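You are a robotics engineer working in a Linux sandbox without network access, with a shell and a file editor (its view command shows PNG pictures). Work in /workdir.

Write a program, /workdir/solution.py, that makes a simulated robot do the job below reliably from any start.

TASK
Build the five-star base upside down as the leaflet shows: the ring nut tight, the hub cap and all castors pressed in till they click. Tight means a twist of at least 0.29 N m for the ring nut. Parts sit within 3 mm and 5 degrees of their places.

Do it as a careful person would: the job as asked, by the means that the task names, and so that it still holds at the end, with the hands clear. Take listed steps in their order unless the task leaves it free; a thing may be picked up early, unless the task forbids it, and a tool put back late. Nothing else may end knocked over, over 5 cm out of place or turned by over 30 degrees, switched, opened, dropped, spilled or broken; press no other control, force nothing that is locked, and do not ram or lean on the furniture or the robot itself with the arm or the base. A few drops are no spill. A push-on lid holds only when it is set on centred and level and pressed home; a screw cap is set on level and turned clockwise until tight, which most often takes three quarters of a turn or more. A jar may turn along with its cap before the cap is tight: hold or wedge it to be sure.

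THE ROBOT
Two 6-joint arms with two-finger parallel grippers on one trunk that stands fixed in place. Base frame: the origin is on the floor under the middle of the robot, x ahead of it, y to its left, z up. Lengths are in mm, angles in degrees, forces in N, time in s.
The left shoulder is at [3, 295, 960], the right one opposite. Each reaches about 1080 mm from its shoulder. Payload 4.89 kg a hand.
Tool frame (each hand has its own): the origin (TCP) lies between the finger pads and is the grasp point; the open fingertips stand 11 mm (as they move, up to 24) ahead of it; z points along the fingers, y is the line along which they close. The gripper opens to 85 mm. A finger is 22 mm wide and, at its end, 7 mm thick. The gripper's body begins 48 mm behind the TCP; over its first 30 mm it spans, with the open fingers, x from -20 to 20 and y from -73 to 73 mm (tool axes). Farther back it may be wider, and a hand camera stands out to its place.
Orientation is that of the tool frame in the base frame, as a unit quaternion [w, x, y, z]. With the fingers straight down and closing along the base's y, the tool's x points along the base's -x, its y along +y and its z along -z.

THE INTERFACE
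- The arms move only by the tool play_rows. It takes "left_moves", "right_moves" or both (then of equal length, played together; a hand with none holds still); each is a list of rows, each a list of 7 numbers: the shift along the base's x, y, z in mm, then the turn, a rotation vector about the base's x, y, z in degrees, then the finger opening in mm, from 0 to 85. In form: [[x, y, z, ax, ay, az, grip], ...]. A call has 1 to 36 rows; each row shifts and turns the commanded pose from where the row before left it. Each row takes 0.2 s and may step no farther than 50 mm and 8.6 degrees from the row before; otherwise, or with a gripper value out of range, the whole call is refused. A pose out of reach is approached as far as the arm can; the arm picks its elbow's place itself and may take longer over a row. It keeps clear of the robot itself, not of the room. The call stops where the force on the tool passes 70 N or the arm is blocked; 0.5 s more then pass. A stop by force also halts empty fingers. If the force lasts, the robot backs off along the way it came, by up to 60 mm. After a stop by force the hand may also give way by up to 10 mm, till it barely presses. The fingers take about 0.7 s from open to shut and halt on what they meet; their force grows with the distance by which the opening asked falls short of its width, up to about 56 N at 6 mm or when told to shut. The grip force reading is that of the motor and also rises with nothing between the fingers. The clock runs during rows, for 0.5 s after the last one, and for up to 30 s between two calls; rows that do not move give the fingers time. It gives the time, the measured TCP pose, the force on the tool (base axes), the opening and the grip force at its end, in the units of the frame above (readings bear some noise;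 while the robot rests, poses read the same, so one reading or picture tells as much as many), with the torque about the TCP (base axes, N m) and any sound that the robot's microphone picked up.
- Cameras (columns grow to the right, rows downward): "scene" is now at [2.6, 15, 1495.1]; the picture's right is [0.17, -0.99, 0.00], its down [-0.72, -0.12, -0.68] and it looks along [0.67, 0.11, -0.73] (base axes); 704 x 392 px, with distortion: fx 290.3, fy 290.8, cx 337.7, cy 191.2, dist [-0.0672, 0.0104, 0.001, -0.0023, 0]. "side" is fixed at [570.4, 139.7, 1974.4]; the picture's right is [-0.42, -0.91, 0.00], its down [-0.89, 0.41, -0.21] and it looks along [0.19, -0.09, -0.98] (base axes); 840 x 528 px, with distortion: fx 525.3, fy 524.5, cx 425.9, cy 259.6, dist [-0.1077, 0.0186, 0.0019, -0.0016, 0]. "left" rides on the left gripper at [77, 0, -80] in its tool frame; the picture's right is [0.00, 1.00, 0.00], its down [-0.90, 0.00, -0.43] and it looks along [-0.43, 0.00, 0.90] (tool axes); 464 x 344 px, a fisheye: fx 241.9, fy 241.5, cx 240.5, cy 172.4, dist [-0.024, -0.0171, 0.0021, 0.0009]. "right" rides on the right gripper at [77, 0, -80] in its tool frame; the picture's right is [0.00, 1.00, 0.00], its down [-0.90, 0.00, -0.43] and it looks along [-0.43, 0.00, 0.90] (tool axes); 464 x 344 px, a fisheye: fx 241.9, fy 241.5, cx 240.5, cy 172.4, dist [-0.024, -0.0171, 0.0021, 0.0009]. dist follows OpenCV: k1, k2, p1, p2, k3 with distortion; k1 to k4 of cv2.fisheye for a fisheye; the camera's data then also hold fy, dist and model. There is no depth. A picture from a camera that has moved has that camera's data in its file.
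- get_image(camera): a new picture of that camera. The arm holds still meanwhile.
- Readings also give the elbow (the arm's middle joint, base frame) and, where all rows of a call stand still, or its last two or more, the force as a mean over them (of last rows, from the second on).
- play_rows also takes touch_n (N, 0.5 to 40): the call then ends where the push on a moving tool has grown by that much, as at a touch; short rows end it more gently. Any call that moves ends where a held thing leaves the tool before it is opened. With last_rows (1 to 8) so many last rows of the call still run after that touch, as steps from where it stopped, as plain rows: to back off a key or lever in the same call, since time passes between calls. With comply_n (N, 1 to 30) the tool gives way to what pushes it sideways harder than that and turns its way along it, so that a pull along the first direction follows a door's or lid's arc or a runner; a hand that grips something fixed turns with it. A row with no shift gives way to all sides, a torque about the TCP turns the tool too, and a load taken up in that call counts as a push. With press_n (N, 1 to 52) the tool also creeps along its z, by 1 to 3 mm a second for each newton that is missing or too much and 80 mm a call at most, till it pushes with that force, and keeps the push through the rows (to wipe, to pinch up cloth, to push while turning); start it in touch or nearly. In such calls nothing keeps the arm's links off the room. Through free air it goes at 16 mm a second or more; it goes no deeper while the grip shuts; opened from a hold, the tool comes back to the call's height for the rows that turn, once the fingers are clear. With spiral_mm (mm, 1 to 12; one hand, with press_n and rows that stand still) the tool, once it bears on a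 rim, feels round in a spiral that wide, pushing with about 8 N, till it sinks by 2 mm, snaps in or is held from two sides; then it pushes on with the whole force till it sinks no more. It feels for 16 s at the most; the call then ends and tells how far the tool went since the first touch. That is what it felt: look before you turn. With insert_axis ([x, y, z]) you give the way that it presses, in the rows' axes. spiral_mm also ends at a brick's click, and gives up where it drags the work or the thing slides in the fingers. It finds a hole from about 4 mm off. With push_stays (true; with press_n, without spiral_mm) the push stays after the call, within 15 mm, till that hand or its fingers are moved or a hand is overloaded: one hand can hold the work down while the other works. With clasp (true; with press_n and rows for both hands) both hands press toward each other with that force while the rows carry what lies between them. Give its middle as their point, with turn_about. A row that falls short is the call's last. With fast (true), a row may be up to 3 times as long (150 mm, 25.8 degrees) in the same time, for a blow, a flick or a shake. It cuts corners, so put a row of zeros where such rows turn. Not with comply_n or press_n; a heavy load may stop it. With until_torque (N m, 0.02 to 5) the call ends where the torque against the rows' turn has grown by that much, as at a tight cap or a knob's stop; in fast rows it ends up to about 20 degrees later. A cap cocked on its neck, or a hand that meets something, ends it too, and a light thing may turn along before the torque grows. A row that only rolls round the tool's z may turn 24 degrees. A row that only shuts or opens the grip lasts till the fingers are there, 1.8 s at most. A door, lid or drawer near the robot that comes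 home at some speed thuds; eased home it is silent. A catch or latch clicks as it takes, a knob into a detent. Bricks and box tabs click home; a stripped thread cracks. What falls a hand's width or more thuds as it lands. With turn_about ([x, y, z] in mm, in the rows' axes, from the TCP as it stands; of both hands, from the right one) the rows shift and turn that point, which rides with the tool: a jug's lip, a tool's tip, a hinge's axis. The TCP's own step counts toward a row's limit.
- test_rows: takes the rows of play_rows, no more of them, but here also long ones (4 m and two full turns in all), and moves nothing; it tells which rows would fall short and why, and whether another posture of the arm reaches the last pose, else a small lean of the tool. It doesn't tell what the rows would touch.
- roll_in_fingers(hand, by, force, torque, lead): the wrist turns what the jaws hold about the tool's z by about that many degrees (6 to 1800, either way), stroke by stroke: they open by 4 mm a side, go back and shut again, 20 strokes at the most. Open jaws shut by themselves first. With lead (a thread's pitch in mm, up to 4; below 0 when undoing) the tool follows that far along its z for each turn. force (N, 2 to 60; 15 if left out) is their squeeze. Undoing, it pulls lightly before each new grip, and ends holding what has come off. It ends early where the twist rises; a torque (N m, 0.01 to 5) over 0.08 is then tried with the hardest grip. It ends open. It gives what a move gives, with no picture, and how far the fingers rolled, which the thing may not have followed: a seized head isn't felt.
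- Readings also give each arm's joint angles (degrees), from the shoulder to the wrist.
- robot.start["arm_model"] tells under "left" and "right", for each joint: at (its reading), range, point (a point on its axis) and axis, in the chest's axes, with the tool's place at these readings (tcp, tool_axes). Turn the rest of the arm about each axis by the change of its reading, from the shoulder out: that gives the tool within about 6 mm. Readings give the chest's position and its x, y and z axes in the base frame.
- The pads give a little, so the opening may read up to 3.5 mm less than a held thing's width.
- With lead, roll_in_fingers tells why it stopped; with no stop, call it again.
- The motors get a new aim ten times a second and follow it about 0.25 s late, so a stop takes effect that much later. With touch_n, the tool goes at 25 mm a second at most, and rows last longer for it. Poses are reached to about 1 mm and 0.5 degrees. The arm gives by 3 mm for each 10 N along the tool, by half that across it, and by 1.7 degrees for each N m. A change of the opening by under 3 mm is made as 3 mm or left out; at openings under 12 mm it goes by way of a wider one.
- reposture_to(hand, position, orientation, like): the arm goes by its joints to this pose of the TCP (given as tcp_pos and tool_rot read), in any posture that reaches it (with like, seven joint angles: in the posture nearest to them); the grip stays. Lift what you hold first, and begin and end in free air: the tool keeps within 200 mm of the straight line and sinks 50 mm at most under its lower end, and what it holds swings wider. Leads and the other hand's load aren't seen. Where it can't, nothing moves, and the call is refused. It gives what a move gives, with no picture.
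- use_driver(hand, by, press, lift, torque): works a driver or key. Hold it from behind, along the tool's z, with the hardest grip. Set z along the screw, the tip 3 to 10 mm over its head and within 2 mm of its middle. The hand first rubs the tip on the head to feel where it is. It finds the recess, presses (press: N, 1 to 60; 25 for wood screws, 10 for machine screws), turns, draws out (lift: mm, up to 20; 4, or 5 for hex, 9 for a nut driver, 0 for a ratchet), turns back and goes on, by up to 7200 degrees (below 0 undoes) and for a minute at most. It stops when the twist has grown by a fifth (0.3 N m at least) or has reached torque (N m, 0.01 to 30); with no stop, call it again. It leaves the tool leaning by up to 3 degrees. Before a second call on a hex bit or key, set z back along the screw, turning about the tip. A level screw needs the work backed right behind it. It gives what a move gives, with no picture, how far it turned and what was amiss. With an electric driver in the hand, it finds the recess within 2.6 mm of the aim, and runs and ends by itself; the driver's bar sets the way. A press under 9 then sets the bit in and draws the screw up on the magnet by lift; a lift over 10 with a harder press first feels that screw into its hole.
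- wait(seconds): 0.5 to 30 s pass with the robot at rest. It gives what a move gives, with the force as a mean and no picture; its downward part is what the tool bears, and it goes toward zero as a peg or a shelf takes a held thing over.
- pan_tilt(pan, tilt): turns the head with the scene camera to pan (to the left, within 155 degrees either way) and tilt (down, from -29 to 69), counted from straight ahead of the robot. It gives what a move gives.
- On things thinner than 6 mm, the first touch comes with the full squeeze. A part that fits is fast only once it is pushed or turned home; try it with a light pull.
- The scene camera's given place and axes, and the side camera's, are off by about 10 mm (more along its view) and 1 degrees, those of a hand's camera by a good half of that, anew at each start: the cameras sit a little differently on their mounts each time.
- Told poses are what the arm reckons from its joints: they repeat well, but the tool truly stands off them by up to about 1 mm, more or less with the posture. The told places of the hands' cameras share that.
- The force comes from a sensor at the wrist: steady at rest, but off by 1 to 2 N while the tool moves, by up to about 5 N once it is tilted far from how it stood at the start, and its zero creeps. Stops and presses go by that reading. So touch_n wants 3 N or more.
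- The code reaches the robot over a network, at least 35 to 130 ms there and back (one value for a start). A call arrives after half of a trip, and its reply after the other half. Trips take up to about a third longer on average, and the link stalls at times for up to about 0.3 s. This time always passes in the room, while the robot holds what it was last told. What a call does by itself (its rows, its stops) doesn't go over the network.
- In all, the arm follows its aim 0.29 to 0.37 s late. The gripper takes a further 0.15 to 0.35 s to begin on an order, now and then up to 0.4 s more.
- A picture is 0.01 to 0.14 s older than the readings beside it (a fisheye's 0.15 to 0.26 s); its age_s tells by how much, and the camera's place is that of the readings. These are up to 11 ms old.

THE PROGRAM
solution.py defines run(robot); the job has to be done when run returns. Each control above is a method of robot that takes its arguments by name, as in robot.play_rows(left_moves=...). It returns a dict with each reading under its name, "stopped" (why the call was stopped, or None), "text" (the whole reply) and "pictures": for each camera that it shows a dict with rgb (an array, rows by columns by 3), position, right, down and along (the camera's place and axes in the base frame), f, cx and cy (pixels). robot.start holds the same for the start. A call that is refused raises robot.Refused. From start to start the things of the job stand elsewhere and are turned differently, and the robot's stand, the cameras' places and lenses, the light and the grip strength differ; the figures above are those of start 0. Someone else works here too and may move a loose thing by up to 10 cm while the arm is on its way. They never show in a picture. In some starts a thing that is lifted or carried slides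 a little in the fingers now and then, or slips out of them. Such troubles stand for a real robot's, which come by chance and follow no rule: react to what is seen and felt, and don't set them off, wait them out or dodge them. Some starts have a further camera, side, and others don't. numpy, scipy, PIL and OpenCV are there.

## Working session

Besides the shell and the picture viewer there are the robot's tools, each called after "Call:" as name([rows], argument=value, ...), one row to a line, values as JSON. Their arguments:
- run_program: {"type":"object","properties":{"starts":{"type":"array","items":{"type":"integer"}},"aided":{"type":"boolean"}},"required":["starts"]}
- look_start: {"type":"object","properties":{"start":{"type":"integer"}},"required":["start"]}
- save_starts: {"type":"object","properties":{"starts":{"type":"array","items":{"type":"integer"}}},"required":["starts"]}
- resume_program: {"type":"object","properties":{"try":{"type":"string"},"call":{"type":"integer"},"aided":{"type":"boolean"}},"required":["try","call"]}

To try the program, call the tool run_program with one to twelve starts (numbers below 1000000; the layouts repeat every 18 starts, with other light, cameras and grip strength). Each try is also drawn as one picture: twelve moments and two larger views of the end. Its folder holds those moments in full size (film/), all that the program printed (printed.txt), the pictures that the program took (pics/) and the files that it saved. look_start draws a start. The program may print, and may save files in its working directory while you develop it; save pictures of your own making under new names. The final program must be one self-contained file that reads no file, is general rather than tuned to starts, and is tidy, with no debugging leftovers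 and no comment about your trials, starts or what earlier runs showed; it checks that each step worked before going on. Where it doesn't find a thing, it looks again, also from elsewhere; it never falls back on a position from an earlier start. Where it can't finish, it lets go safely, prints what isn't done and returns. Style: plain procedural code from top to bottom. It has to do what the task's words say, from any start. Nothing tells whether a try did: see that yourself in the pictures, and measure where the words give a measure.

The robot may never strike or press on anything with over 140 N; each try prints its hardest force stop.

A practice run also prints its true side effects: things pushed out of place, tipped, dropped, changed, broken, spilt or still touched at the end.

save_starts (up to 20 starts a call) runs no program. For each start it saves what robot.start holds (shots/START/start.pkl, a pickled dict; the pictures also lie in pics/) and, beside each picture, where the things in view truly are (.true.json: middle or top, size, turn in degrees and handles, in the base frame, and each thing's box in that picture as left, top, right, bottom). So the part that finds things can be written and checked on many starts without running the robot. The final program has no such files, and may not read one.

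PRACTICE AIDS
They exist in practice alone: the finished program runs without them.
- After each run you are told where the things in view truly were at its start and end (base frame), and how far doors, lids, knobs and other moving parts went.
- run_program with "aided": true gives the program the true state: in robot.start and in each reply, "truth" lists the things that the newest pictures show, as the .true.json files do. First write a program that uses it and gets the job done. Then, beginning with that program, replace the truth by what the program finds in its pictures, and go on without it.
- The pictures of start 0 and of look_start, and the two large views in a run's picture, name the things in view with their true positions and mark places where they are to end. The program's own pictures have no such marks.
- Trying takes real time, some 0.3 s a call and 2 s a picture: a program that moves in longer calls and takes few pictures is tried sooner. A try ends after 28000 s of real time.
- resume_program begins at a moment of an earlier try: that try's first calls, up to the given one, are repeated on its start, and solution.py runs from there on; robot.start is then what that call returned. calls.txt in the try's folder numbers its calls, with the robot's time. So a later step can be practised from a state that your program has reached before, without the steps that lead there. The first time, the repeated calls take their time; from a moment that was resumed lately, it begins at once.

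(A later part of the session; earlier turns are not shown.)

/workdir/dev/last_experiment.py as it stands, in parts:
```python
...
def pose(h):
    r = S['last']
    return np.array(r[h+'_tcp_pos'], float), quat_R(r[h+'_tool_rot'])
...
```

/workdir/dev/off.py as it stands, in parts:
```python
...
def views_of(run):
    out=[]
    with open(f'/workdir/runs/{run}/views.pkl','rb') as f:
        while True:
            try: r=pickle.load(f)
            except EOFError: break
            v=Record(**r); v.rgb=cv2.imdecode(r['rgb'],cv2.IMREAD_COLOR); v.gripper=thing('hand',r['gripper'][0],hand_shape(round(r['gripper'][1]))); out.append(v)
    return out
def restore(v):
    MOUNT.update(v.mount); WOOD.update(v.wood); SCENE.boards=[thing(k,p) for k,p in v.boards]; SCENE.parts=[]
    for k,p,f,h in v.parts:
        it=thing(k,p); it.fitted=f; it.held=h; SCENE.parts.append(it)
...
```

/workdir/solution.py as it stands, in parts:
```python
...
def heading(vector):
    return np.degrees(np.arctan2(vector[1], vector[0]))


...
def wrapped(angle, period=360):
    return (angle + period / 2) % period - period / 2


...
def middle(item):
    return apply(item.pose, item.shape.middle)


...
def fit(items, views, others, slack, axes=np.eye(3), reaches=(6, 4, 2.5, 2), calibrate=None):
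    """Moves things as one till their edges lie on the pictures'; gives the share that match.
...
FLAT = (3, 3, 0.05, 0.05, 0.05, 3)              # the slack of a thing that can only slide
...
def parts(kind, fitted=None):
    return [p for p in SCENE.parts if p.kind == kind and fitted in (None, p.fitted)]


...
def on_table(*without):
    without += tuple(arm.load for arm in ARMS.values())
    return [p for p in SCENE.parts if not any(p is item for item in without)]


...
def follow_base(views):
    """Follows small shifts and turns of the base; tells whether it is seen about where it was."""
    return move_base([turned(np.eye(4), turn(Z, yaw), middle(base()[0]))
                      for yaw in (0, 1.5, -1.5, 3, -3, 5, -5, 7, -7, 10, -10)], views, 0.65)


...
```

Call:
run_program(starts=[67,72,90,83,69,70,88,73,78,79,86,89], aided=true)

```text
start 67: the program ran to its end; ended at 429 s after 256 calls; force stops 0; side effects: none; picture: runs/028_start67/film.png
truly, at the start (base frame, mm): star base hub middle [869.0, 142.0, 777.0], turned -92.0 degrees; star base leg middle [739.0, 730.0, 764.0], turned 0.0 degrees; castor bush middle [670.0, -151.0, 762.0], turned 55.0 degrees; star base leg middle [739.0, 668.0, 764.0], turned 0.0 degrees; castor bush middle [815.0, -112.0, 762.0], turned -83.0 degrees; star base leg middle [739.0, 606.0, 764.0], turned 0.0 degrees; castor bush middle [734.0, -109.0, 762.0], turned 66.0 degrees; star base leg middle [739.0, 544.0, 764.0], turned 0.0 degrees; castor bush middle [675.0, -310.0, 762.0], turned 85.0 degrees; star base leg middle [739.0, 482.0, 764.0], turned 0.0 degrees; castor bush middle [621.0, -345.0, 753.0], turned 57.0 degrees; clamp plate middle [950.0, 688.0, 758.0], turned -90.0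 degrees; soft tread castor middle [612.0, -93.0, 762.0], turned -110.0 degrees; soft tread castor middle [724.0, -221.0, 771.0], turned -81.0 degrees; soft tread castor middle [854.0, -392.0, 771.0], turned -35.0 degrees; soft tread castor middle [946.0, -75.0, 762.0], turned 82.0 degrees
truly, at the end (base frame, mm): star base hub middle [765.0, 164.0, 777.0], turned -79.0 degrees; star base leg middle [643.0, 218.0, 755.0], turned 157.0 degrees; castor bush middle [670.0, -151.0, 762.0], turned 55.0 degrees; star base leg middle [674.0, 66.0, 755.0], turned -133.0 degrees; castor bush middle [815.0, -112.0, 762.0], turned -83.0 degrees; star base leg middle [781.0, 297.0, 755.0], turned 83.0 degrees; castor bush middle [734.0, -109.0, 762.0], turned 66.0 degrees; star base leg middle [830.0, 47.0, 755.0], turned -61.0 degrees; castor bush middle [675.0, -310.0, 762.0], turned 85.0 degrees; star base leg middle [897.0, 190.0, 755.0], turned 11.0 degrees; castor bush middle [621.0, -345.0, 753.0], turned 57.0 degrees; clamp plate middle [766.0, 164.0, 779.0], turned -126.0 degrees; soft tread castor middle [612.0, -93.0, 762.0], turned -110.0 degrees; soft tread castor middle [724.0, -221.0, 771.0], turned -81.0 degrees; soft tread castor middle [854.0, -392.0, 771.0], turned -35.0 degrees; soft tread castor middle [946.0, -75.0, 762.0], turned 82.0 degrees
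Traceback (most recent call last):
  File "solution.py", line 1926, in run
    try: plain_run(robot)
         ~~~~~~~~~^^^^^^^
  File "solution.py", line 1794, in run
    build()
    ~~~~~^^
  File "solution.py", line 1765, in build
    step.do()
    ~~~~~~~^^
  File "solution.py", line 1977, in tighten
    raise KeyError("end of test")
KeyError: 'end of test'

t 429.0

start 72: the program ran to its end; ended at 442 s after 258 calls; force stops 0; side effects: none; picture: runs/028_start72/film.png
truly, at the start (base frame, mm): star base hub middle [852.0, 80.0, 777.0], turned -78.0 degrees; star base leg middle [739.0, 659.0, 764.0], turned 0.0 degrees; castor bush middle [663.0, -198.0, 762.0], turned 6.0 degrees; star base leg middle [739.0, 597.0, 764.0], turned 0.0 degrees; castor bush middle [690.0, -310.0, 762.0], turned -124.0 degrees; star base leg middle [739.0, 535.0, 764.0], turned 0.0 degrees; castor bush middle [608.0, -295.0, 753.0], turned 108.0 degrees; star base leg middle [739.0, 473.0, 764.0], turned 0.0 degrees; castor bush middle [730.0, -465.0, 762.0], turned 151.0 degrees; star base leg middle [739.0, 411.0, 764.0], turned 0.0 degrees; castor bush middle [713.0, -355.0, 762.0], turned -17.0 degrees; clamp plate middle [950.0, 617.0, 758.0], turned -90.0 degrees; soft tread castor middle [776.0, -201.0, 789.0], turned 4.0 degrees; soft tread castor middle [793.0, -313.0, 789.0], turned -146.0 degrees; soft tread castor middle [887.0, -443.0, 771.0], turned 143.0 degrees; soft tread castor middle [895.0, -152.0, 765.0], turned -50.0 degrees
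truly, at the end (base frame, mm): star base hub middle [763.0, 116.0, 777.0], turned -80.0 degrees; star base leg middle [642.0, 172.0, 755.0], turned 156.0 degrees; castor bush middle [663.0, -198.0, 762.0], turned 6.0 degrees; star base leg middle [670.0, 19.0, 755.0], turned -134.0 degrees; castor bush middle [690.0, -310.0, 762.0], turned -124.0 degrees; star base leg middle [781.0, 249.0, 755.0], turned 82.0 degrees; castor bush middle [608.0, -295.0, 753.0], turned 108.0 degrees; star base leg middle [828.0, -2.0, 755.0], turned -61.0 degrees; castor bush middle [730.0, -465.0, 762.0], turned 151.0 degrees; star base leg middle [895.0, 141.0, 755.0], turned 11.0 degrees; castor bush middle [713.0, -355.0, 762.0], turned -17.0 degrees; clamp plate middle [763.0, 116.0, 779.0], turned -109.0 degrees; soft tread castor middle [776.0, -201.0, 789.0], turned 4.0 degrees; soft tread castor middle [793.0, -313.0, 789.0], turned -146.0 degrees; soft tread castor middle [887.0, -443.0, 771.0], turned 143.0 degrees; soft tread castor middle [895.0, -152.0, 765.0], turned -50.0 degrees
Traceback (most recent call last):
  File "solution.py", line 1926, in run
    try: plain_run(robot)
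         ~~~~~~~~~^^^^^^^
  File "solution.py", line 1794, in run
    build()
    ~~~~~^^
  File "solution.py", line 1765, in build
    step.do()
    ~~~~~~~^^
  File "solution.py", line 1977, in tighten
    raise KeyError("end of test")
KeyError: 'end of test'

t 442.2

start 90: the program ran to its end; ended at 476 s after 281 calls; force stops 0; side effects: none; picture: runs/028_start90/film.png
truly, at the start (base frame, mm): star base hub middle [852.0, 80.0, 777.0], turned -78.0 degrees; star base leg middle [739.0, 659.0, 764.0], turned 0.0 degrees; castor bush middle [663.0, -198.0, 762.0], turned 6.0 degrees; star base leg middle [739.0, 597.0, 764.0], turned 0.0 degrees; castor bush middle [690.0, -310.0, 762.0], turned -124.0 degrees; star base leg middle [739.0, 535.0, 764.0], turned 0.0 degrees; castor bush middle [608.0, -295.0, 753.0], turned 108.0 degrees; star base leg middle [739.0, 473.0, 764.0], turned 0.0 degrees; castor bush middle [730.0, -465.0, 762.0], turned 151.0 degrees; star base leg middle [739.0, 411.0, 764.0], turned 0.0 degrees; castor bush middle [713.0, -355.0, 762.0], turned -17.0 degrees; clamp plate middle [950.0, 617.0, 758.0], turned -90.0 degrees; soft tread castor middle [776.0, -201.0, 789.0], turned 4.0 degrees; soft tread castor middle [793.0, -313.0, 789.0], turned -146.0 degrees; soft tread castor middle [887.0, -443.0, 771.0], turned 143.0 degrees; soft tread castor middle [895.0, -152.0, 765.0], turned -50.0 degrees
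truly, at the end (base frame, mm): star base hub middle [763.0, 114.0, 777.0], turned -82.0 degrees; star base leg middle [644.0, 176.0, 755.0], turned 153.0 degrees; castor bush middle [663.0, -198.0, 762.0], turned 6.0 degrees; star base leg middle [667.0, 21.0, 755.0], turned -136.0 degrees; castor bush middle [690.0, -310.0, 762.0], turned -124.0 degrees; star base leg middle [787.0, 246.0, 755.0], turned 80.0 degrees; castor bush middle [608.0, -295.0, 753.0], turned 108.0 degrees; star base leg middle [822.0, -6.0, 755.0], turned -64.0 degrees; castor bush middle [730.0, -465.0, 762.0], turned 151.0 degrees; star base leg middle [896.0, 133.0, 755.0], turned 8.0 degrees; castor bush middle [713.0, -355.0, 762.0], turned -17.0 degrees; clamp plate middle [763.0, 114.0, 779.0], turned -112.0 degrees; soft tread castor middle [776.0, -201.0, 789.0], turned 4.0 degrees; soft tread castor middle [793.0, -313.0, 789.0], turned -146.0 degrees; soft tread castor middle [887.0, -443.0, 771.0], turned 143.0 degrees; soft tread castor middle [895.0, -152.0, 765.0], turned -50.0 degrees
Traceback (most recent call last):
  File "solution.py", line 1926, in run
    try: plain_run(robot)
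         ~~~~~~~~~^^^^^^^
  File "solution.py", line 1794, in run
    build()
    ~~~~~^^
  File "solution.py", line 1765, in build
    step.do()
    ~~~~~~~^^
  File "solution.py", line 1977, in tighten
    raise KeyError("end of test")
KeyError: 'end of test'

t 475.7

start 83: the program ran to its end; ended at 448 s after 258 calls; force stops 0; side effects: none; picture: runs/028_start83/film.png
truly, at the start (base frame, mm): star base hub middle [918.0, 152.0, 777.0], turned -75.0 degrees; star base leg middle [809.0, 730.0, 764.0], turned 0.0 degrees; castor bush middle [730.0, -139.0, 762.0], turned 65.0 degrees; star base leg middle [809.0, 668.0, 764.0], turned 0.0 degrees; castor bush middle [898.0, -91.0, 753.0], turned -105.0 degrees; star base leg middle [809.0, 606.0, 764.0], turned 0.0 degrees; castor bush middle [707.0, -197.0, 753.0], turned 67.0 degrees; star base leg middle [809.0, 544.0, 764.0], turned 0.0 degrees; castor bush middle [808.0, -317.0, 762.0], turned -104.0 degrees; star base leg middle [809.0, 482.0, 764.0], turned 0.0 degrees; castor bush middle [735.0, -432.0, 750.0], turned -165.0 degrees; clamp plate middle [1020.0, 688.0, 758.0], turned -90.0 degrees; soft tread castor middle [800.0, -49.0, 762.0], turned 22.0 degrees; soft tread castor middle [831.0, -121.0, 771.0], turned -117.0 degrees; soft tread castor middle [823.0, -418.0, 768.0], turned 57.0 degrees; soft tread castor middle [971.0, -73.0, 762.0], turned 125.0 degrees
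truly, at the end (base frame, mm): star base hub middle [820.0, 186.0, 777.0], turned -83.0 degrees; star base leg middle [703.0, 251.0, 755.0], turned 151.0 degrees; castor bush middle [730.0, -139.0, 762.0], turned 65.0 degrees; star base leg middle [952.0, 202.0, 755.0], turned 7.0 degrees; castor bush middle [898.0, -91.0, 753.0], turned -105.0 degrees; star base leg middle [720.0, 96.0, 755.0], turned -138.0 degrees; castor bush middle [707.0, -197.0, 753.0], turned 67.0 degrees; star base leg middle [847.0, 317.0, 755.0], turned 78.0 degrees; castor bush middle [808.0, -317.0, 762.0], turned -104.0 degrees; star base leg middle [875.0, 64.0, 755.0], turned -65.0 degrees; castor bush middle [735.0, -432.0, 750.0], turned -165.0 degrees; clamp plate middle [820.0, 186.0, 779.0], turned 141.0 degrees; soft tread castor middle [800.0, -49.0, 762.0], turned 22.0 degrees; soft tread castor middle [831.0, -121.0, 771.0], turned -117.0 degrees; soft tread castor middle [823.0, -418.0, 768.0], turned 57.0 degrees; soft tread castor middle [971.0, -73.0, 762.0], turned 125.0 degrees
Traceback (most recent call last):
  File "solution.py", line 1926, in run
    try: plain_run(robot)
         ~~~~~~~~~^^^^^^^
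  File "solution.py", line 1794, in run
    build()
    ~~~~~^^
  File "solution.py", line 1765, in build
    step.do()
    ~~~~~~~^^
  File "solution.py", line 1977, in tighten
    raise KeyError("end of test")
KeyError: 'end of test'

t 447.7

start 69: the program ran to its end; ended at 478 s after 267 calls; force stops 0; side effects: none; picture: runs/028_start69/film.png
truly, at the start (base frame, mm): star base hub middle [812.0, 127.0, 777.0], turned -94.0 degrees; star base leg middle [703.0, 695.0, 764.0], turned 0.0 degrees; castor bush middle [788.0, -151.0, 762.0], turned 51.0 degrees; star base leg middle [703.0, 633.0, 764.0], turned 0.0 degrees; castor bush middle [698.0, -243.0, 762.0], turned 115.0 degrees; star base leg middle [703.0, 571.0, 764.0], turned 0.0 degrees; castor bush middle [752.0, -82.0, 753.0], turned -16.0 degrees; star base leg middle [703.0, 509.0, 764.0], turned 0.0 degrees; castor bush middle [626.0, -430.0, 762.0], turned 141.0 degrees; star base leg middle [703.0, 447.0, 764.0], turned 0.0 degrees; castor bush middle [689.0, -421.0, 762.0], turned -28.0 degrees; clamp plate middle [914.0, 653.0, 758.0], turned -90.0 degrees; soft tread castor middle [713.0, -127.0, 769.0], turned 127.0 degrees; soft tread castor middle [592.0, -123.0, 767.0], turned 125.0 degrees; soft tread castor middle [746.0, -383.0, 789.0], turned 43.0 degrees; soft tread castor middle [853.0, -126.0, 769.0], turned -151.0 degrees
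truly, at the end (base frame, mm): star base hub middle [728.0, 150.0, 777.0], turned -82.0 degrees; star base leg middle [609.0, 212.0, 755.0], turned 153.0 degrees; castor bush middle [788.0, -151.0, 762.0], turned 51.0 degrees; star base leg middle [632.0, 57.0, 755.0], turned -136.0 degrees; castor bush middle [698.0, -243.0, 762.0], turned 115.0 degrees; star base leg middle [751.0, 282.0, 755.0], turned 80.0 degrees; castor bush middle [752.0, -82.0, 753.0], turned -16.0 degrees; star base leg middle [787.0, 30.0, 755.0], turned -64.0 degrees; castor bush middle [626.0, -430.0, 762.0], turned 141.0 degrees; star base leg middle [861.0, 168.0, 755.0], turned 8.0 degrees; castor bush middle [689.0, -421.0, 762.0], turned -28.0 degrees; clamp plate middle [728.0, 150.0, 779.0], turned -127.0 degrees; soft tread castor middle [713.0, -127.0, 769.0], turned 127.0 degrees; soft tread castor middle [592.0, -123.0, 767.0], turned 125.0 degrees; soft tread castor middle [746.0, -383.0, 789.0], turned 43.0 degrees; soft tread castor middle [853.0, -126.0, 769.0], turned -151.0 degrees
Traceback (most recent call last):
  File "solution.py", line 1926, in run
    try: plain_run(robot)
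         ~~~~~~~~~^^^^^^^
  File "solution.py", line 1794, in run
    build()
    ~~~~~^^
  File "solution.py", line 1765, in build
    step.do()
    ~~~~~~~^^
  File "solution.py", line 1977, in tighten
    raise KeyError("end of test")
KeyError: 'end of test'

t 477.8

start 70: the program ran to its end; ended at 445 s after 263 calls; force stops 0; side effects: none; picture: runs/028_start70/film.png
truly, at the start (base frame, mm): star base hub middle [873.0, 182.0, 777.0], turned -60.0 degrees; star base leg middle [739.0, 730.0, 764.0], turned 0.0 degrees; castor bush middle [663.0, -71.0, 753.0], turned 53.0 degrees; star base leg middle [739.0, 668.0, 764.0], turned 0.0 degrees; castor bush middle [653.0, -247.0, 762.0], turned -160.0 degrees; star base leg middle [739.0, 606.0, 764.0], turned 0.0 degrees; castor bush middle [742.0, -81.0, 753.0], turned -89.0 degrees; star base leg middle [739.0, 544.0, 764.0], turned 0.0 degrees; castor bush middle [827.0, -313.0, 762.0], turned 7.0 degrees; star base leg middle [739.0, 482.0, 764.0], turned 0.0 degrees; castor bush middle [636.0, -301.0, 753.0], turned 101.0 degrees; clamp plate middle [950.0, 688.0, 758.0], turned -90.0 degrees; soft tread castor middle [788.0, -196.0, 771.0], turned 88.0 degrees; soft tread castor middle [678.0, -187.0, 771.0], turned 157.0 degrees; soft tread castor middle [649.0, -419.0, 762.0], turned -18.0 degrees; soft tread castor middle [923.0, -87.0, 762.0], turned 80.0 degrees
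truly, at the end (base frame, mm): star base hub middle [775.0, 185.0, 777.0], turned -71.0 degrees; star base leg middle [646.0, 221.0, 755.0], turned 165.0 degrees; castor bush middle [663.0, -71.0, 753.0], turned 53.0 degrees; star base leg middle [700.0, 74.0, 755.0], turned -123.0 degrees; castor bush middle [653.0, -247.0, 762.0], turned -160.0 degrees; star base leg middle [770.0, 319.0, 755.0], turned 93.0 degrees; castor bush middle [742.0, -81.0, 753.0], turned -89.0 degrees; star base leg middle [857.0, 79.0, 755.0], turned -52.0 degrees; castor bush middle [827.0, -313.0, 762.0], turned 7.0 degrees; star base leg middle [901.0, 231.0, 755.0], turned 21.0 degrees; castor bush middle [636.0, -301.0, 753.0], turned 101.0 degrees; clamp plate middle [775.0, 184.0, 779.0], turned -131.0 degrees; soft tread castor middle [788.0, -196.0, 771.0], turned 88.0 degrees; soft tread castor middle [678.0, -187.0, 771.0], turned 157.0 degrees; soft tread castor middle [649.0, -419.0, 762.0], turned -18.0 degrees; soft tread castor middle [923.0, -87.0, 762.0], turned 80.0 degrees
Traceback (most recent call last):
  File "solution.py", line 1926, in run
    try: plain_run(robot)
         ~~~~~~~~~^^^^^^^
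  File "solution.py", line 1794, in run
    build()
    ~~~~~^^
  File "solution.py", line 1765, in build
    step.do()
    ~~~~~~~^^
  File "solution.py", line 1977, in tighten
    raise KeyError("end of test")
KeyError: 'end of test'

t 444.5

start 88: the program ran to its end; ended at 576 s after 303 calls; force stops 0; side effects: none; picture: runs/028_start88/film.png
truly, at the start (base frame, mm): star base hub middle [873.0, 182.0, 777.0], turned -60.0 degrees; star base leg middle [739.0, 730.0, 764.0], turned 0.0 degrees; castor bush middle [663.0, -71.0, 753.0], turned 53.0 degrees; star base leg middle [739.0, 668.0, 764.0], turned 0.0 degrees; castor bush middle [653.0, -247.0, 762.0], turned -160.0 degrees; star base leg middle [739.0, 606.0, 764.0], turned 0.0 degrees; castor bush middle [742.0, -81.0, 753.0], turned -89.0 degrees; star base leg middle [739.0, 544.0, 764.0], turned 0.0 degrees; castor bush middle [827.0, -313.0, 762.0], turned 7.0 degrees; star base leg middle [739.0, 482.0, 764.0], turned 0.0 degrees; castor bush middle [636.0, -301.0, 753.0], turned 101.0 degrees; clamp plate middle [950.0, 688.0, 758.0], turned -90.0 degrees; soft tread castor middle [788.0, -196.0, 771.0], turned 88.0 degrees; soft tread castor middle [678.0, -187.0, 771.0], turned 157.0 degrees; soft tread castor middle [649.0, -419.0, 762.0], turned -18.0 degrees; soft tread castor middle [923.0, -87.0, 762.0], turned 80.0 degrees
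truly, at the end (base frame, mm): star base hub middle [784.0, 186.0, 777.0], turned -63.0 degrees; star base leg middle [651.0, 205.0, 755.0], turned 172.0 degrees; castor bush middle [663.0, -71.0, 753.0], turned 53.0 degrees; star base leg middle [724.0, 66.0, 755.0], turned -116.0 degrees; castor bush middle [653.0, -247.0, 762.0], turned -160.0 degrees; star base leg middle [761.0, 318.0, 755.0], turned 100.0 degrees; castor bush middle [742.0, -81.0, 753.0], turned -89.0 degrees; star base leg middle [879.0, 92.0, 755.0], turned -45.0 degrees; castor bush middle [827.0, -313.0, 762.0], turned 7.0 degrees; star base leg middle [903.0, 247.0, 755.0], turned 27.0 degrees; castor bush middle [636.0, -301.0, 753.0], turned 101.0 degrees; clamp plate middle [784.0, 186.0, 779.0], turned -137.0 degrees; soft tread castor middle [788.0, -196.0, 771.0], turned 88.0 degrees; soft tread castor middle [678.0, -187.0, 771.0], turned 157.0 degrees; soft tread castor middle [649.0, -419.0, 762.0], turned -18.0 degrees; soft tread castor middle [923.0, -87.0, 762.0], turned 80.0 degrees
Traceback (most recent call last):
  File "solution.py", line 1926, in run
    try: plain_run(robot)
         ~~~~~~~~~^^^^^^^
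  File "solution.py", line 1794, in run
    build()
    ~~~~~^^
  File "solution.py", line 1765, in build
    step.do()
    ~~~~~~~^^
  File "solution.py", line 1977, in tighten
    raise KeyError("end of test")
KeyError: 'end of test'

t 576.2

start 73: the program ran to its end; ended at 462 s after 259 calls; force stops 0; side effects: none; picture: runs/028_start73/film.png
truly, at the start (base frame, mm): star base hub middle [813.0, 196.0, 777.0], turned -74.0 degrees; star base leg middle [703.0, 765.0, 764.0], turned 0.0 degrees; castor bush middle [712.0, -78.0, 762.0], turned -50.0 degrees; star base leg middle [703.0, 703.0, 764.0], turned 0.0 degrees; castor bush middle [637.0, -158.0, 762.0], turned -58.0 degrees; star base leg middle [703.0, 641.0, 764.0], turned 0.0 degrees; castor bush middle [614.0, -74.0, 762.0], turned -84.0 degrees; star base leg middle [703.0, 579.0, 764.0], turned 0.0 degrees; castor bush middle [717.0, -308.0, 762.0], turned 119.0 degrees; star base leg middle [632.0, 447.0, 761.0], turned -57.0 degrees; castor bush middle [653.0, -291.0, 762.0], turned 163.0 degrees; clamp plate middle [914.0, 723.0, 758.0], turned -90.0 degrees; soft tread castor middle [788.0, -149.0, 771.0], turned -78.0 degrees; soft tread castor middle [692.0, -194.0, 771.0], turned -4.0 degrees; soft tread castor middle [817.0, -354.0, 771.0], turned 89.0 degrees; soft tread castor middle [886.0, -87.0, 767.0], turned 159.0 degrees
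truly, at the end (base frame, mm): star base hub middle [729.0, 200.0, 777.0], turned -81.0 degrees; star base leg middle [635.0, 105.0, 755.0], turned -135.0 degrees; castor bush middle [712.0, -78.0, 762.0], turned -50.0 degrees; star base leg middle [749.0, 333.0, 755.0], turned 82.0 degrees; castor bush middle [637.0, -158.0, 762.0], turned -58.0 degrees; star base leg middle [791.0, 82.0, 755.0], turned -62.0 degrees; castor bush middle [614.0, -74.0, 762.0], turned -84.0 degrees; star base leg middle [861.0, 223.0, 755.0], turned 10.0 degrees; castor bush middle [717.0, -308.0, 762.0], turned 119.0 degrees; star base leg middle [608.0, 258.0, 755.0], turned 155.0 degrees; castor bush middle [653.0, -291.0, 762.0], turned 163.0 degrees; clamp plate middle [729.0, 200.0, 779.0], turned -126.0 degrees; soft tread castor middle [788.0, -149.0, 771.0], turned -78.0 degrees; soft tread castor middle [692.0, -194.0, 771.0], turned -4.0 degrees; soft tread castor middle [817.0, -354.0, 771.0], turned 89.0 degrees; soft tread castor middle [886.0, -87.0, 767.0], turned 159.0 degrees
Traceback (most recent call last):
  File "solution.py", line 1926, in run
    try: plain_run(robot)
         ~~~~~~~~~^^^^^^^
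  File "solution.py", line 1794, in run
    build()
    ~~~~~^^
  File "solution.py", line 1765, in build
    step.do()
    ~~~~~~~^^
  File "solution.py", line 1977, in tighten
    raise KeyError("end of test")
KeyError: 'end of test'

t 462.2

start 78: the program ran to its end; ended at 444 s after 258 calls; force stops 0; side effects: none; picture: runs/028_start78/film.png
truly, at the start (base frame, mm): star base hub middle [877.0, 134.0, 777.0], turned -75.0 degrees; star base leg middle [739.0, 730.0, 764.0], turned 0.0 degrees; castor bush middle [769.0, -59.0, 753.0], turned 72.0 degrees; star base leg middle [739.0, 668.0, 764.0], turned 0.0 degrees; castor bush middle [695.0, -42.0, 753.0], turned -56.0 degrees; star base leg middle [739.0, 606.0, 764.0], turned 0.0 degrees; castor bush middle [640.0, -52.0, 753.0], turned -1.0 degrees; star base leg middle [739.0, 544.0, 764.0], turned 0.0 degrees; castor bush middle [718.0, -405.0, 762.0], turned -12.0 degrees; star base leg middle [739.0, 482.0, 764.0], turned 0.0 degrees; castor bush middle [648.0, -328.0, 762.0], turned -168.0 degrees; clamp plate middle [950.0, 688.0, 758.0], turned -90.0 degrees; soft tread castor middle [637.0, -211.0, 769.0], turned -21.0 degrees; soft tread castor middle [702.0, -96.0, 770.0], turned -133.0 degrees; soft tread castor middle [837.0, -365.0, 771.0], turned 136.0 degrees; soft tread castor middle [881.0, -66.0, 762.0], turned 60.0 degrees
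truly, at the end (base frame, mm): star base hub middle [766.0, 194.0, 777.0], turned -75.0 degrees; star base leg middle [640.0, 240.0, 755.0], turned 160.0 degrees; castor bush middle [769.0, -59.0, 753.0], turned 72.0 degrees; star base leg middle [681.0, 89.0, 755.0], turned -129.0 degrees; castor bush middle [695.0, -42.0, 753.0], turned -56.0 degrees; star base leg middle [773.0, 328.0, 755.0], turned 87.0 degrees; castor bush middle [640.0, -52.0, 753.0], turned -1.0 degrees; star base leg middle [839.0, 82.0, 755.0], turned -57.0 degrees; castor bush middle [718.0, -405.0, 762.0], turned -12.0 degrees; star base leg middle [895.0, 228.0, 755.0], turned 15.0 degrees; castor bush middle [648.0, -328.0, 762.0], turned -168.0 degrees; clamp plate middle [766.0, 194.0, 779.0], turned -119.0 degrees; soft tread castor middle [637.0, -211.0, 769.0], turned -21.0 degrees; soft tread castor middle [702.0, -96.0, 770.0], turned -133.0 degrees; soft tread castor middle [837.0, -365.0, 771.0], turned 136.0 degrees; soft tread castor middle [881.0, -66.0, 762.0], turned 60.0 degrees
Traceback (most recent call last):
  File "solution.py", line 1926, in run
    try: plain_run(robot)
         ~~~~~~~~~^^^^^^^
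  File "solution.py", line 1794, in run
    build()
    ~~~~~^^
  File "solution.py", line 1765, in build
    step.do()
    ~~~~~~~^^
  File "solution.py", line 1977, in tighten
    raise KeyError("end of test")
KeyError: 'end of test'

t 444.0

start 79: the program ran to its end; ended at 571 s after 319 calls; force stops 0; side effects: none; picture: runs/028_start79/film.png
truly, at the start (base frame, mm): star base hub middle [855.0, 230.0, 777.0], turned -72.0 degrees; star base leg middle [739.0, 801.0, 764.0], turned 0.0 degrees; castor bush middle [663.0, -52.0, 762.0], turned -91.0 degrees; star base leg middle [739.0, 739.0, 764.0], turned 0.0 degrees; castor bush middle [771.0, -45.0, 762.0], turned -66.0 degrees; star base leg middle [739.0, 677.0, 764.0], turned 0.0 degrees; castor bush middle [622.0, 10.0, 753.0], turned 8.0 degrees; star base leg middle [949.0, 462.0, 759.0], turned 139.0 degrees; castor bush middle [858.0, -326.0, 762.0], turned 43.0 degrees; star base leg middle [739.0, 553.0, 764.0], turned 0.0 degrees; castor bush middle [870.0, -266.0, 762.0], turned 88.0 degrees; clamp plate middle [950.0, 759.0, 758.0], turned -90.0 degrees; soft tread castor middle [736.0, 20.0, 762.0], turned -179.0 degrees; soft tread castor middle [743.0, -158.0, 771.0], turned 168.0 degrees; soft tread castor middle [737.0, -249.0, 771.0], turned 124.0 degrees; soft tread castor middle [942.0, -39.0, 762.0], turned -29.0 degrees
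truly, at the end (base frame, mm): star base hub middle [763.0, 264.0, 777.0], turned -88.0 degrees; star base leg middle [658.0, 181.0, 755.0], turned -142.0 degrees; castor bush middle [663.0, -52.0, 762.0], turned -91.0 degrees; star base leg middle [798.0, 393.0, 755.0], turned 75.0 degrees; castor bush middle [771.0, -45.0, 762.0], turned -66.0 degrees; star base leg middle [811.0, 138.0, 755.0], turned -69.0 degrees; castor bush middle [622.0, 10.0, 753.0], turned 8.0 degrees; star base leg middle [652.0, 339.0, 755.0], turned 146.0 degrees; castor bush middle [858.0, -326.0, 762.0], turned 43.0 degrees; star base leg middle [897.0, 268.0, 755.0], turned 2.0 degrees; castor bush middle [870.0, -266.0, 762.0], turned 88.0 degrees; clamp plate middle [764.0, 264.0, 779.0], turned -106.0 degrees; soft tread castor middle [736.0, 20.0, 762.0], turned -179.0 degrees; soft tread castor middle [743.0, -158.0, 771.0], turned 168.0 degrees; soft tread castor middle [737.0, -249.0, 771.0], turned 124.0 degrees; soft tread castor middle [942.0, -39.0, 762.0], turned -29.0 degrees
Mishap: the leg slipped out of the fingers.
Mishap: the leg slipped out of the fingers.
Traceback (most recent call last):
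  File "solution.py", line 1926, in run
    try: plain_run(robot)
         ~~~~~~~~~^^^^^^^
  File "solution.py", line 1794, in run
    build()
    ~~~~~^^
  File "solution.py", line 1765, in build
    step.do()
    ~~~~~~~^^
  File "solution.py", line 1977, in tighten
    raise KeyError("end of test")
KeyError: 'end of test'

t 570.7

start 86: the program ran to its end; ended at 557 s after 299 calls; force stops 0; side effects: none; picture: runs/028_start86/film.png
truly, at the start (base frame, mm): star base hub middle [920.0, 256.0, 777.0], turned -56.0 degrees; star base leg middle [774.0, 836.0, 764.0], turned 0.0 degrees; castor bush middle [651.0, 10.0, 753.0], turned 140.0 degrees; star base leg middle [774.0, 774.0, 764.0], turned 0.0 degrees; castor bush middle [678.0, 65.0, 753.0], turned -56.0 degrees; star base leg middle [774.0, 712.0, 764.0], turned 0.0 degrees; castor bush middle [657.0, -120.0, 753.0], turned -64.0 degrees; star base leg middle [774.0, 650.0, 764.0], turned 0.0 degrees; castor bush middle [752.0, -298.0, 762.0], turned -32.0 degrees; star base leg middle [774.0, 588.0, 764.0], turned 0.0 degrees; castor bush middle [905.0, -277.0, 762.0], turned 157.0 degrees; clamp plate middle [985.0, 794.0, 758.0], turned -90.0 degrees; soft tread castor middle [779.0, -70.0, 771.0], turned -177.0 degrees; soft tread castor middle [745.0, -133.0, 771.0], turned 152.0 degrees; soft tread castor middle [834.0, -301.0, 771.0], turned -23.0 degrees; soft tread castor middle [961.0, -8.0, 767.0], turned 3.0 degrees
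truly, at the end (base frame, mm): star base hub middle [800.0, 278.0, 777.0], turned -79.0 degrees; star base leg middle [678.0, 334.0, 755.0], turned 156.0 degrees; castor bush middle [651.0, 10.0, 753.0], turned 140.0 degrees; star base leg middle [707.0, 181.0, 755.0], turned -134.0 degrees; castor bush middle [678.0, 65.0, 753.0], turned -56.0 degrees; star base leg middle [931.0, 304.0, 755.0], turned 11.0 degrees; castor bush middle [657.0, -120.0, 753.0], turned -64.0 degrees; star base leg middle [865.0, 161.0, 755.0], turned -61.0 degrees; castor bush middle [752.0, -298.0, 762.0], turned -32.0 degrees; star base leg middle [816.0, 411.0, 755.0], turned 83.0 degrees; castor bush middle [905.0, -277.0, 762.0], turned 157.0 degrees; clamp plate middle [799.0, 278.0, 779.0], turned 101.0 degrees; soft tread castor middle [779.0, -70.0, 771.0], turned -177.0 degrees; soft tread castor middle [745.0, -133.0, 771.0], turned 152.0 degrees; soft tread castor middle [834.0, -301.0, 771.0], turned -23.0 degrees; soft tread castor middle [961.0, -8.0, 767.0], turned 3.0 degrees
Mishap: the leg slipped out of the fingers.
Traceback (most recent call last):
  File "solution.py", line 1926, in run
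    try: plain_run(robot)
         ~~~~~~~~~^^^^^^^
  File "solution.py", line 1794, in run
    build()
    ~~~~~^^
  File "solution.py", line 1765, in build
    step.do()
    ~~~~~~~^^
  File "solution.py", line 1977, in tighten
    raise KeyError("end of test")
KeyError: 'end of test'

t 556.5

start 89: the program ran to its end; ended at 444 s after 255 calls; force stops 0; side effects: none; picture: runs/028_start89/film.png
truly, at the start (base frame, mm): star base hub middle [891.0, 217.0, 777.0], turned -114.0 degrees; star base leg middle [774.0, 765.0, 764.0], turned 0.0 degrees; castor bush middle [858.0, -6.0, 753.0], turned -150.0 degrees; star base leg middle [774.0, 703.0, 764.0], turned 0.0 degrees; castor bush middle [770.0, -81.0, 762.0], turned 22.0 degrees; star base leg middle [774.0, 641.0, 764.0], turned 0.0 degrees; castor bush middle [792.0, -21.0, 753.0], turned -42.0 degrees; star base leg middle [774.0, 579.0, 764.0], turned 0.0 degrees; castor bush middle [779.0, -284.0, 762.0], turned 29.0 degrees; star base leg middle [774.0, 517.0, 764.0], turned 0.0 degrees; castor bush middle [727.0, -252.0, 762.0], turned -93.0 degrees; clamp plate middle [985.0, 723.0, 758.0], turned -90.0 degrees; soft tread castor middle [822.0, -169.0, 771.0], turned -149.0 degrees; soft tread castor middle [675.0, -17.0, 762.0], turned -42.0 degrees; soft tread castor middle [851.0, -366.0, 771.0], turned -96.0 degrees; soft tread castor middle [929.0, -66.0, 771.0], turned -142.0 degrees
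truly, at the end (base frame, mm): star base hub middle [800.0, 208.0, 777.0], turned -80.0 degrees; star base leg middle [678.0, 265.0, 755.0], turned 155.0 degrees; castor bush middle [858.0, -6.0, 753.0], turned -150.0 degrees; star base leg middle [706.0, 113.0, 755.0], turned -134.0 degrees; castor bush middle [770.0, -81.0, 762.0], turned 22.0 degrees; star base leg middle [819.0, 341.0, 755.0], turned 82.0 degrees; castor bush middle [792.0, -21.0, 753.0], turned -42.0 degrees; star base leg middle [931.0, 231.0, 755.0], turned 10.0 degrees; castor bush middle [779.0, -284.0, 762.0], turned 29.0 degrees; star base leg middle [862.0, 90.0, 755.0], turned -62.0 degrees; castor bush middle [727.0, -252.0, 762.0], turned -93.0 degrees; clamp plate middle [799.0, 209.0, 779.0], turned -113.0 degrees; soft tread castor middle [822.0, -169.0, 771.0], turned -149.0 degrees; soft tread castor middle [675.0, -17.0, 762.0], turned -42.0 degrees; soft tread castor middle [851.0, -366.0, 771.0], turned -96.0 degrees; soft tread castor middle [929.0, -66.0, 771.0], turned -142.0 degrees
Traceback (most recent call last):
  File "solution.py", line 1926, in run
    try: plain_run(robot)
         ~~~~~~~~~^^^^^^^
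  File "solution.py", line 1794, in run
    build()
    ~~~~~^^
  File "solution.py", line 1765, in build
    step.do()
    ~~~~~~~^^
  File "solution.py", line 1977, in tighten
    raise KeyError("end of test")
KeyError: 'end of test'

t 443.6
```

```bash
cd /workdir; cp tmp/final_v20.py solution.py; cat > tmp/y4.py <<'EOF'
exec(open('dev/off.py').read())
import re
def parse(l):
    it=re.findall(r'(hub|leg) (-?\d+),(-?\d+):(-?\d+)',l); h=[i for i in it if i[0]=='hub']
    if not h: return None
    h=np.array(h[0][1:],float); legs=np.array([i[1:] for i in it if i[0]=='leg'],float)
    return h,legs
res=[]
for run in sorted(glob.glob('runs/'+sys.argv[1]+'_*')):
    V=views_of(run[5:]); L=open(run+'/log.txt').read().splitlines()
    var=[l.split()[-1] for l in L if 'VARIANT' in l][0]
    y0=[heading(p[1][:3,0]) for v in V for p in v.parts if p[0]=='hub' and p[2]][0]
    D=[];W=[];seq=[]
    for l in L:
        if 'TRUTH' not in l: continue
        p=parse(l); tag=l.split('TRUTH')[1].split('|')[0].strip()
        if p is None: continue
        h,legs=p
        if 'vernier' in tag and len(legs)==5:
            D.append([wrapped(heading(g[:2]-h[:2])-h[2]-90,72) for g in legs]); W.append([wrapped(g[2]-h[2]-90,72) for g in legs])
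        elif 'vernier' not in tag: seq.append((tag,wrapped(h[2]+90-y0,72)))
    D=np.mean(D,0); W=np.mean(W,0)
    k=[i for i,l in enumerate(L) if re.match(r'\s*\S+ leg \d',l)][0]
    idx=[int(l.split()[2]) for l in L[:k] if ' view ' in l][-2:]
    m=[]
    for ids in (idx,[len(V)-2,len(V)-1]):
        restore(V[ids[0]]); views=[V[i] for i in ids]; follow_base(views); hub=parts('hub')[0]
        legs=parts('leg')
        for leg in legs: fit([leg],views,on_table(),FLAT,reaches=(8,4,2))
        c=np.mean([leg.pose[:3,3] for leg in legs],0)
        m.append(np.mean([wrapped(heading(middle(l)-c)-y0,72) for l in legs]))
    flips=[seq[0]]+[b for a,b in zip(seq,seq[1:]) if abs(a[1]-b[1])>0.1]
    tw=[t[6:] for t,_ in seq if 'twist' in t]
    res.append((var,'%s %s off mm %s mean dir %.2f yaw %.2f | legs before %.2f after %.2f hub turned %.2f | %s | %s'%(var,run[9:],np.round(np.radians(D)*134,1),D.mean(),W.mean(),m[0],m[1],m[1]-D.mean(),' '.join('%s:%.2f'%f for f in flips),' '.join(tw))))
for r in sorted(res): print(r[1])
EOF
python3 tmp/y4.py 028
```

```text
A start67 off mm [1.4 0.3 0.9 0.7 0.6] mean dir 0.33 yaw 0.47 | legs before 0.46 after 0.43 hub turned 0.10 | hub:0.36 | 0.31 0.51 0.63
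A start72 off mm [1.9 0.6 1.1 2.  1.8] mean dir 0.63 yaw 0.77 | legs before 0.00 after 2.37 hub turned 1.74 | hub:-0.31 stroke 3:1.69 | 0.58
A start83 off mm [ 0.1 -0.5 -1.1 -1.2 -0.5] mean dir -0.27 yaw -0.43 | legs before -0.10 after -0.13 hub turned 0.14 | hub:-0.07 | 0.10 0.52 0.57
A start90 off mm [2.7 1.3 0.9 0.3 0.8] mean dir 0.51 yaw 0.71 | legs before 0.20 after 0.09 hub turned -0.42 | hub:-0.21 | 0.18 0.18 0.18 0.18 0.25 0.25 0.25 0.44 0.79
B start69 off mm [ 1.  -0.5  0.9  0.  -0.1] mean dir 0.12 yaw 0.20 | legs before 0.14 after -0.20 hub turned -0.32 | hub:-0.56 leg:0.44 stroke 3:-0.56 | 0.02 0.02 0.02 0.44 0.52 0.70
B start70 off mm [2.9 2.5 2.1 1.1 2.7] mean dir 0.97 yaw 1.49 | legs before 0.21 after -0.13 hub turned -1.10 | hub:-0.18 stroke 3:-1.18 | 0.14 0.18 0.18 0.70
B start73 off mm [0.2 1.3 1.  1.4 2.8] mean dir 0.57 yaw 0.78 | legs before 0.31 after 0.20 hub turned -0.37 | hub:0.18 | 0.10 0.32 0.53
B start88 off mm [0.8 0.6 1.  0.3 0.4] mean dir 0.27 yaw 0.25 | legs before 0.39 after 0.32 hub turned 0.05 | hub:0.26 plate:1.26 twist 0.12:0.26 | 0.12 0.12 0.12 0.12 0.15 0.22 0.22 0.49 1.02
C start78 off mm [ 1.6  0.   0.5 -0.2  0. ] mean dir 0.16 yaw 0.22 | legs before 0.21 after 0.42 hub turned 0.25 | hub:-0.14 | 0.28 0.39 0.50
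C start79 off mm [-0.2  0.9  0.6  0.2  0.5] mean dir 0.17 yaw 0.37 | legs before 0.05 after 0.03 hub turned -0.14 | hub:-0.33 | 0.44
C start86 off mm [ 1.  -1.   1.1  0.5  0.9] mean dir 0.22 yaw 0.26 | legs before 0.01 after -0.09 hub turned -0.31 | hub:-0.16 | 0.31 0.31 0.38 0.58
C start89 off mm [ 1.5 -0.7  0.1 -0.1 -0.2] mean dir 0.05 yaw 0.05 | legs before 0.08 after -0.09 hub turned -0.14 | hub:-0.66 leg:0.34 stroke 3:-0.66 | 0.31 0.47
```

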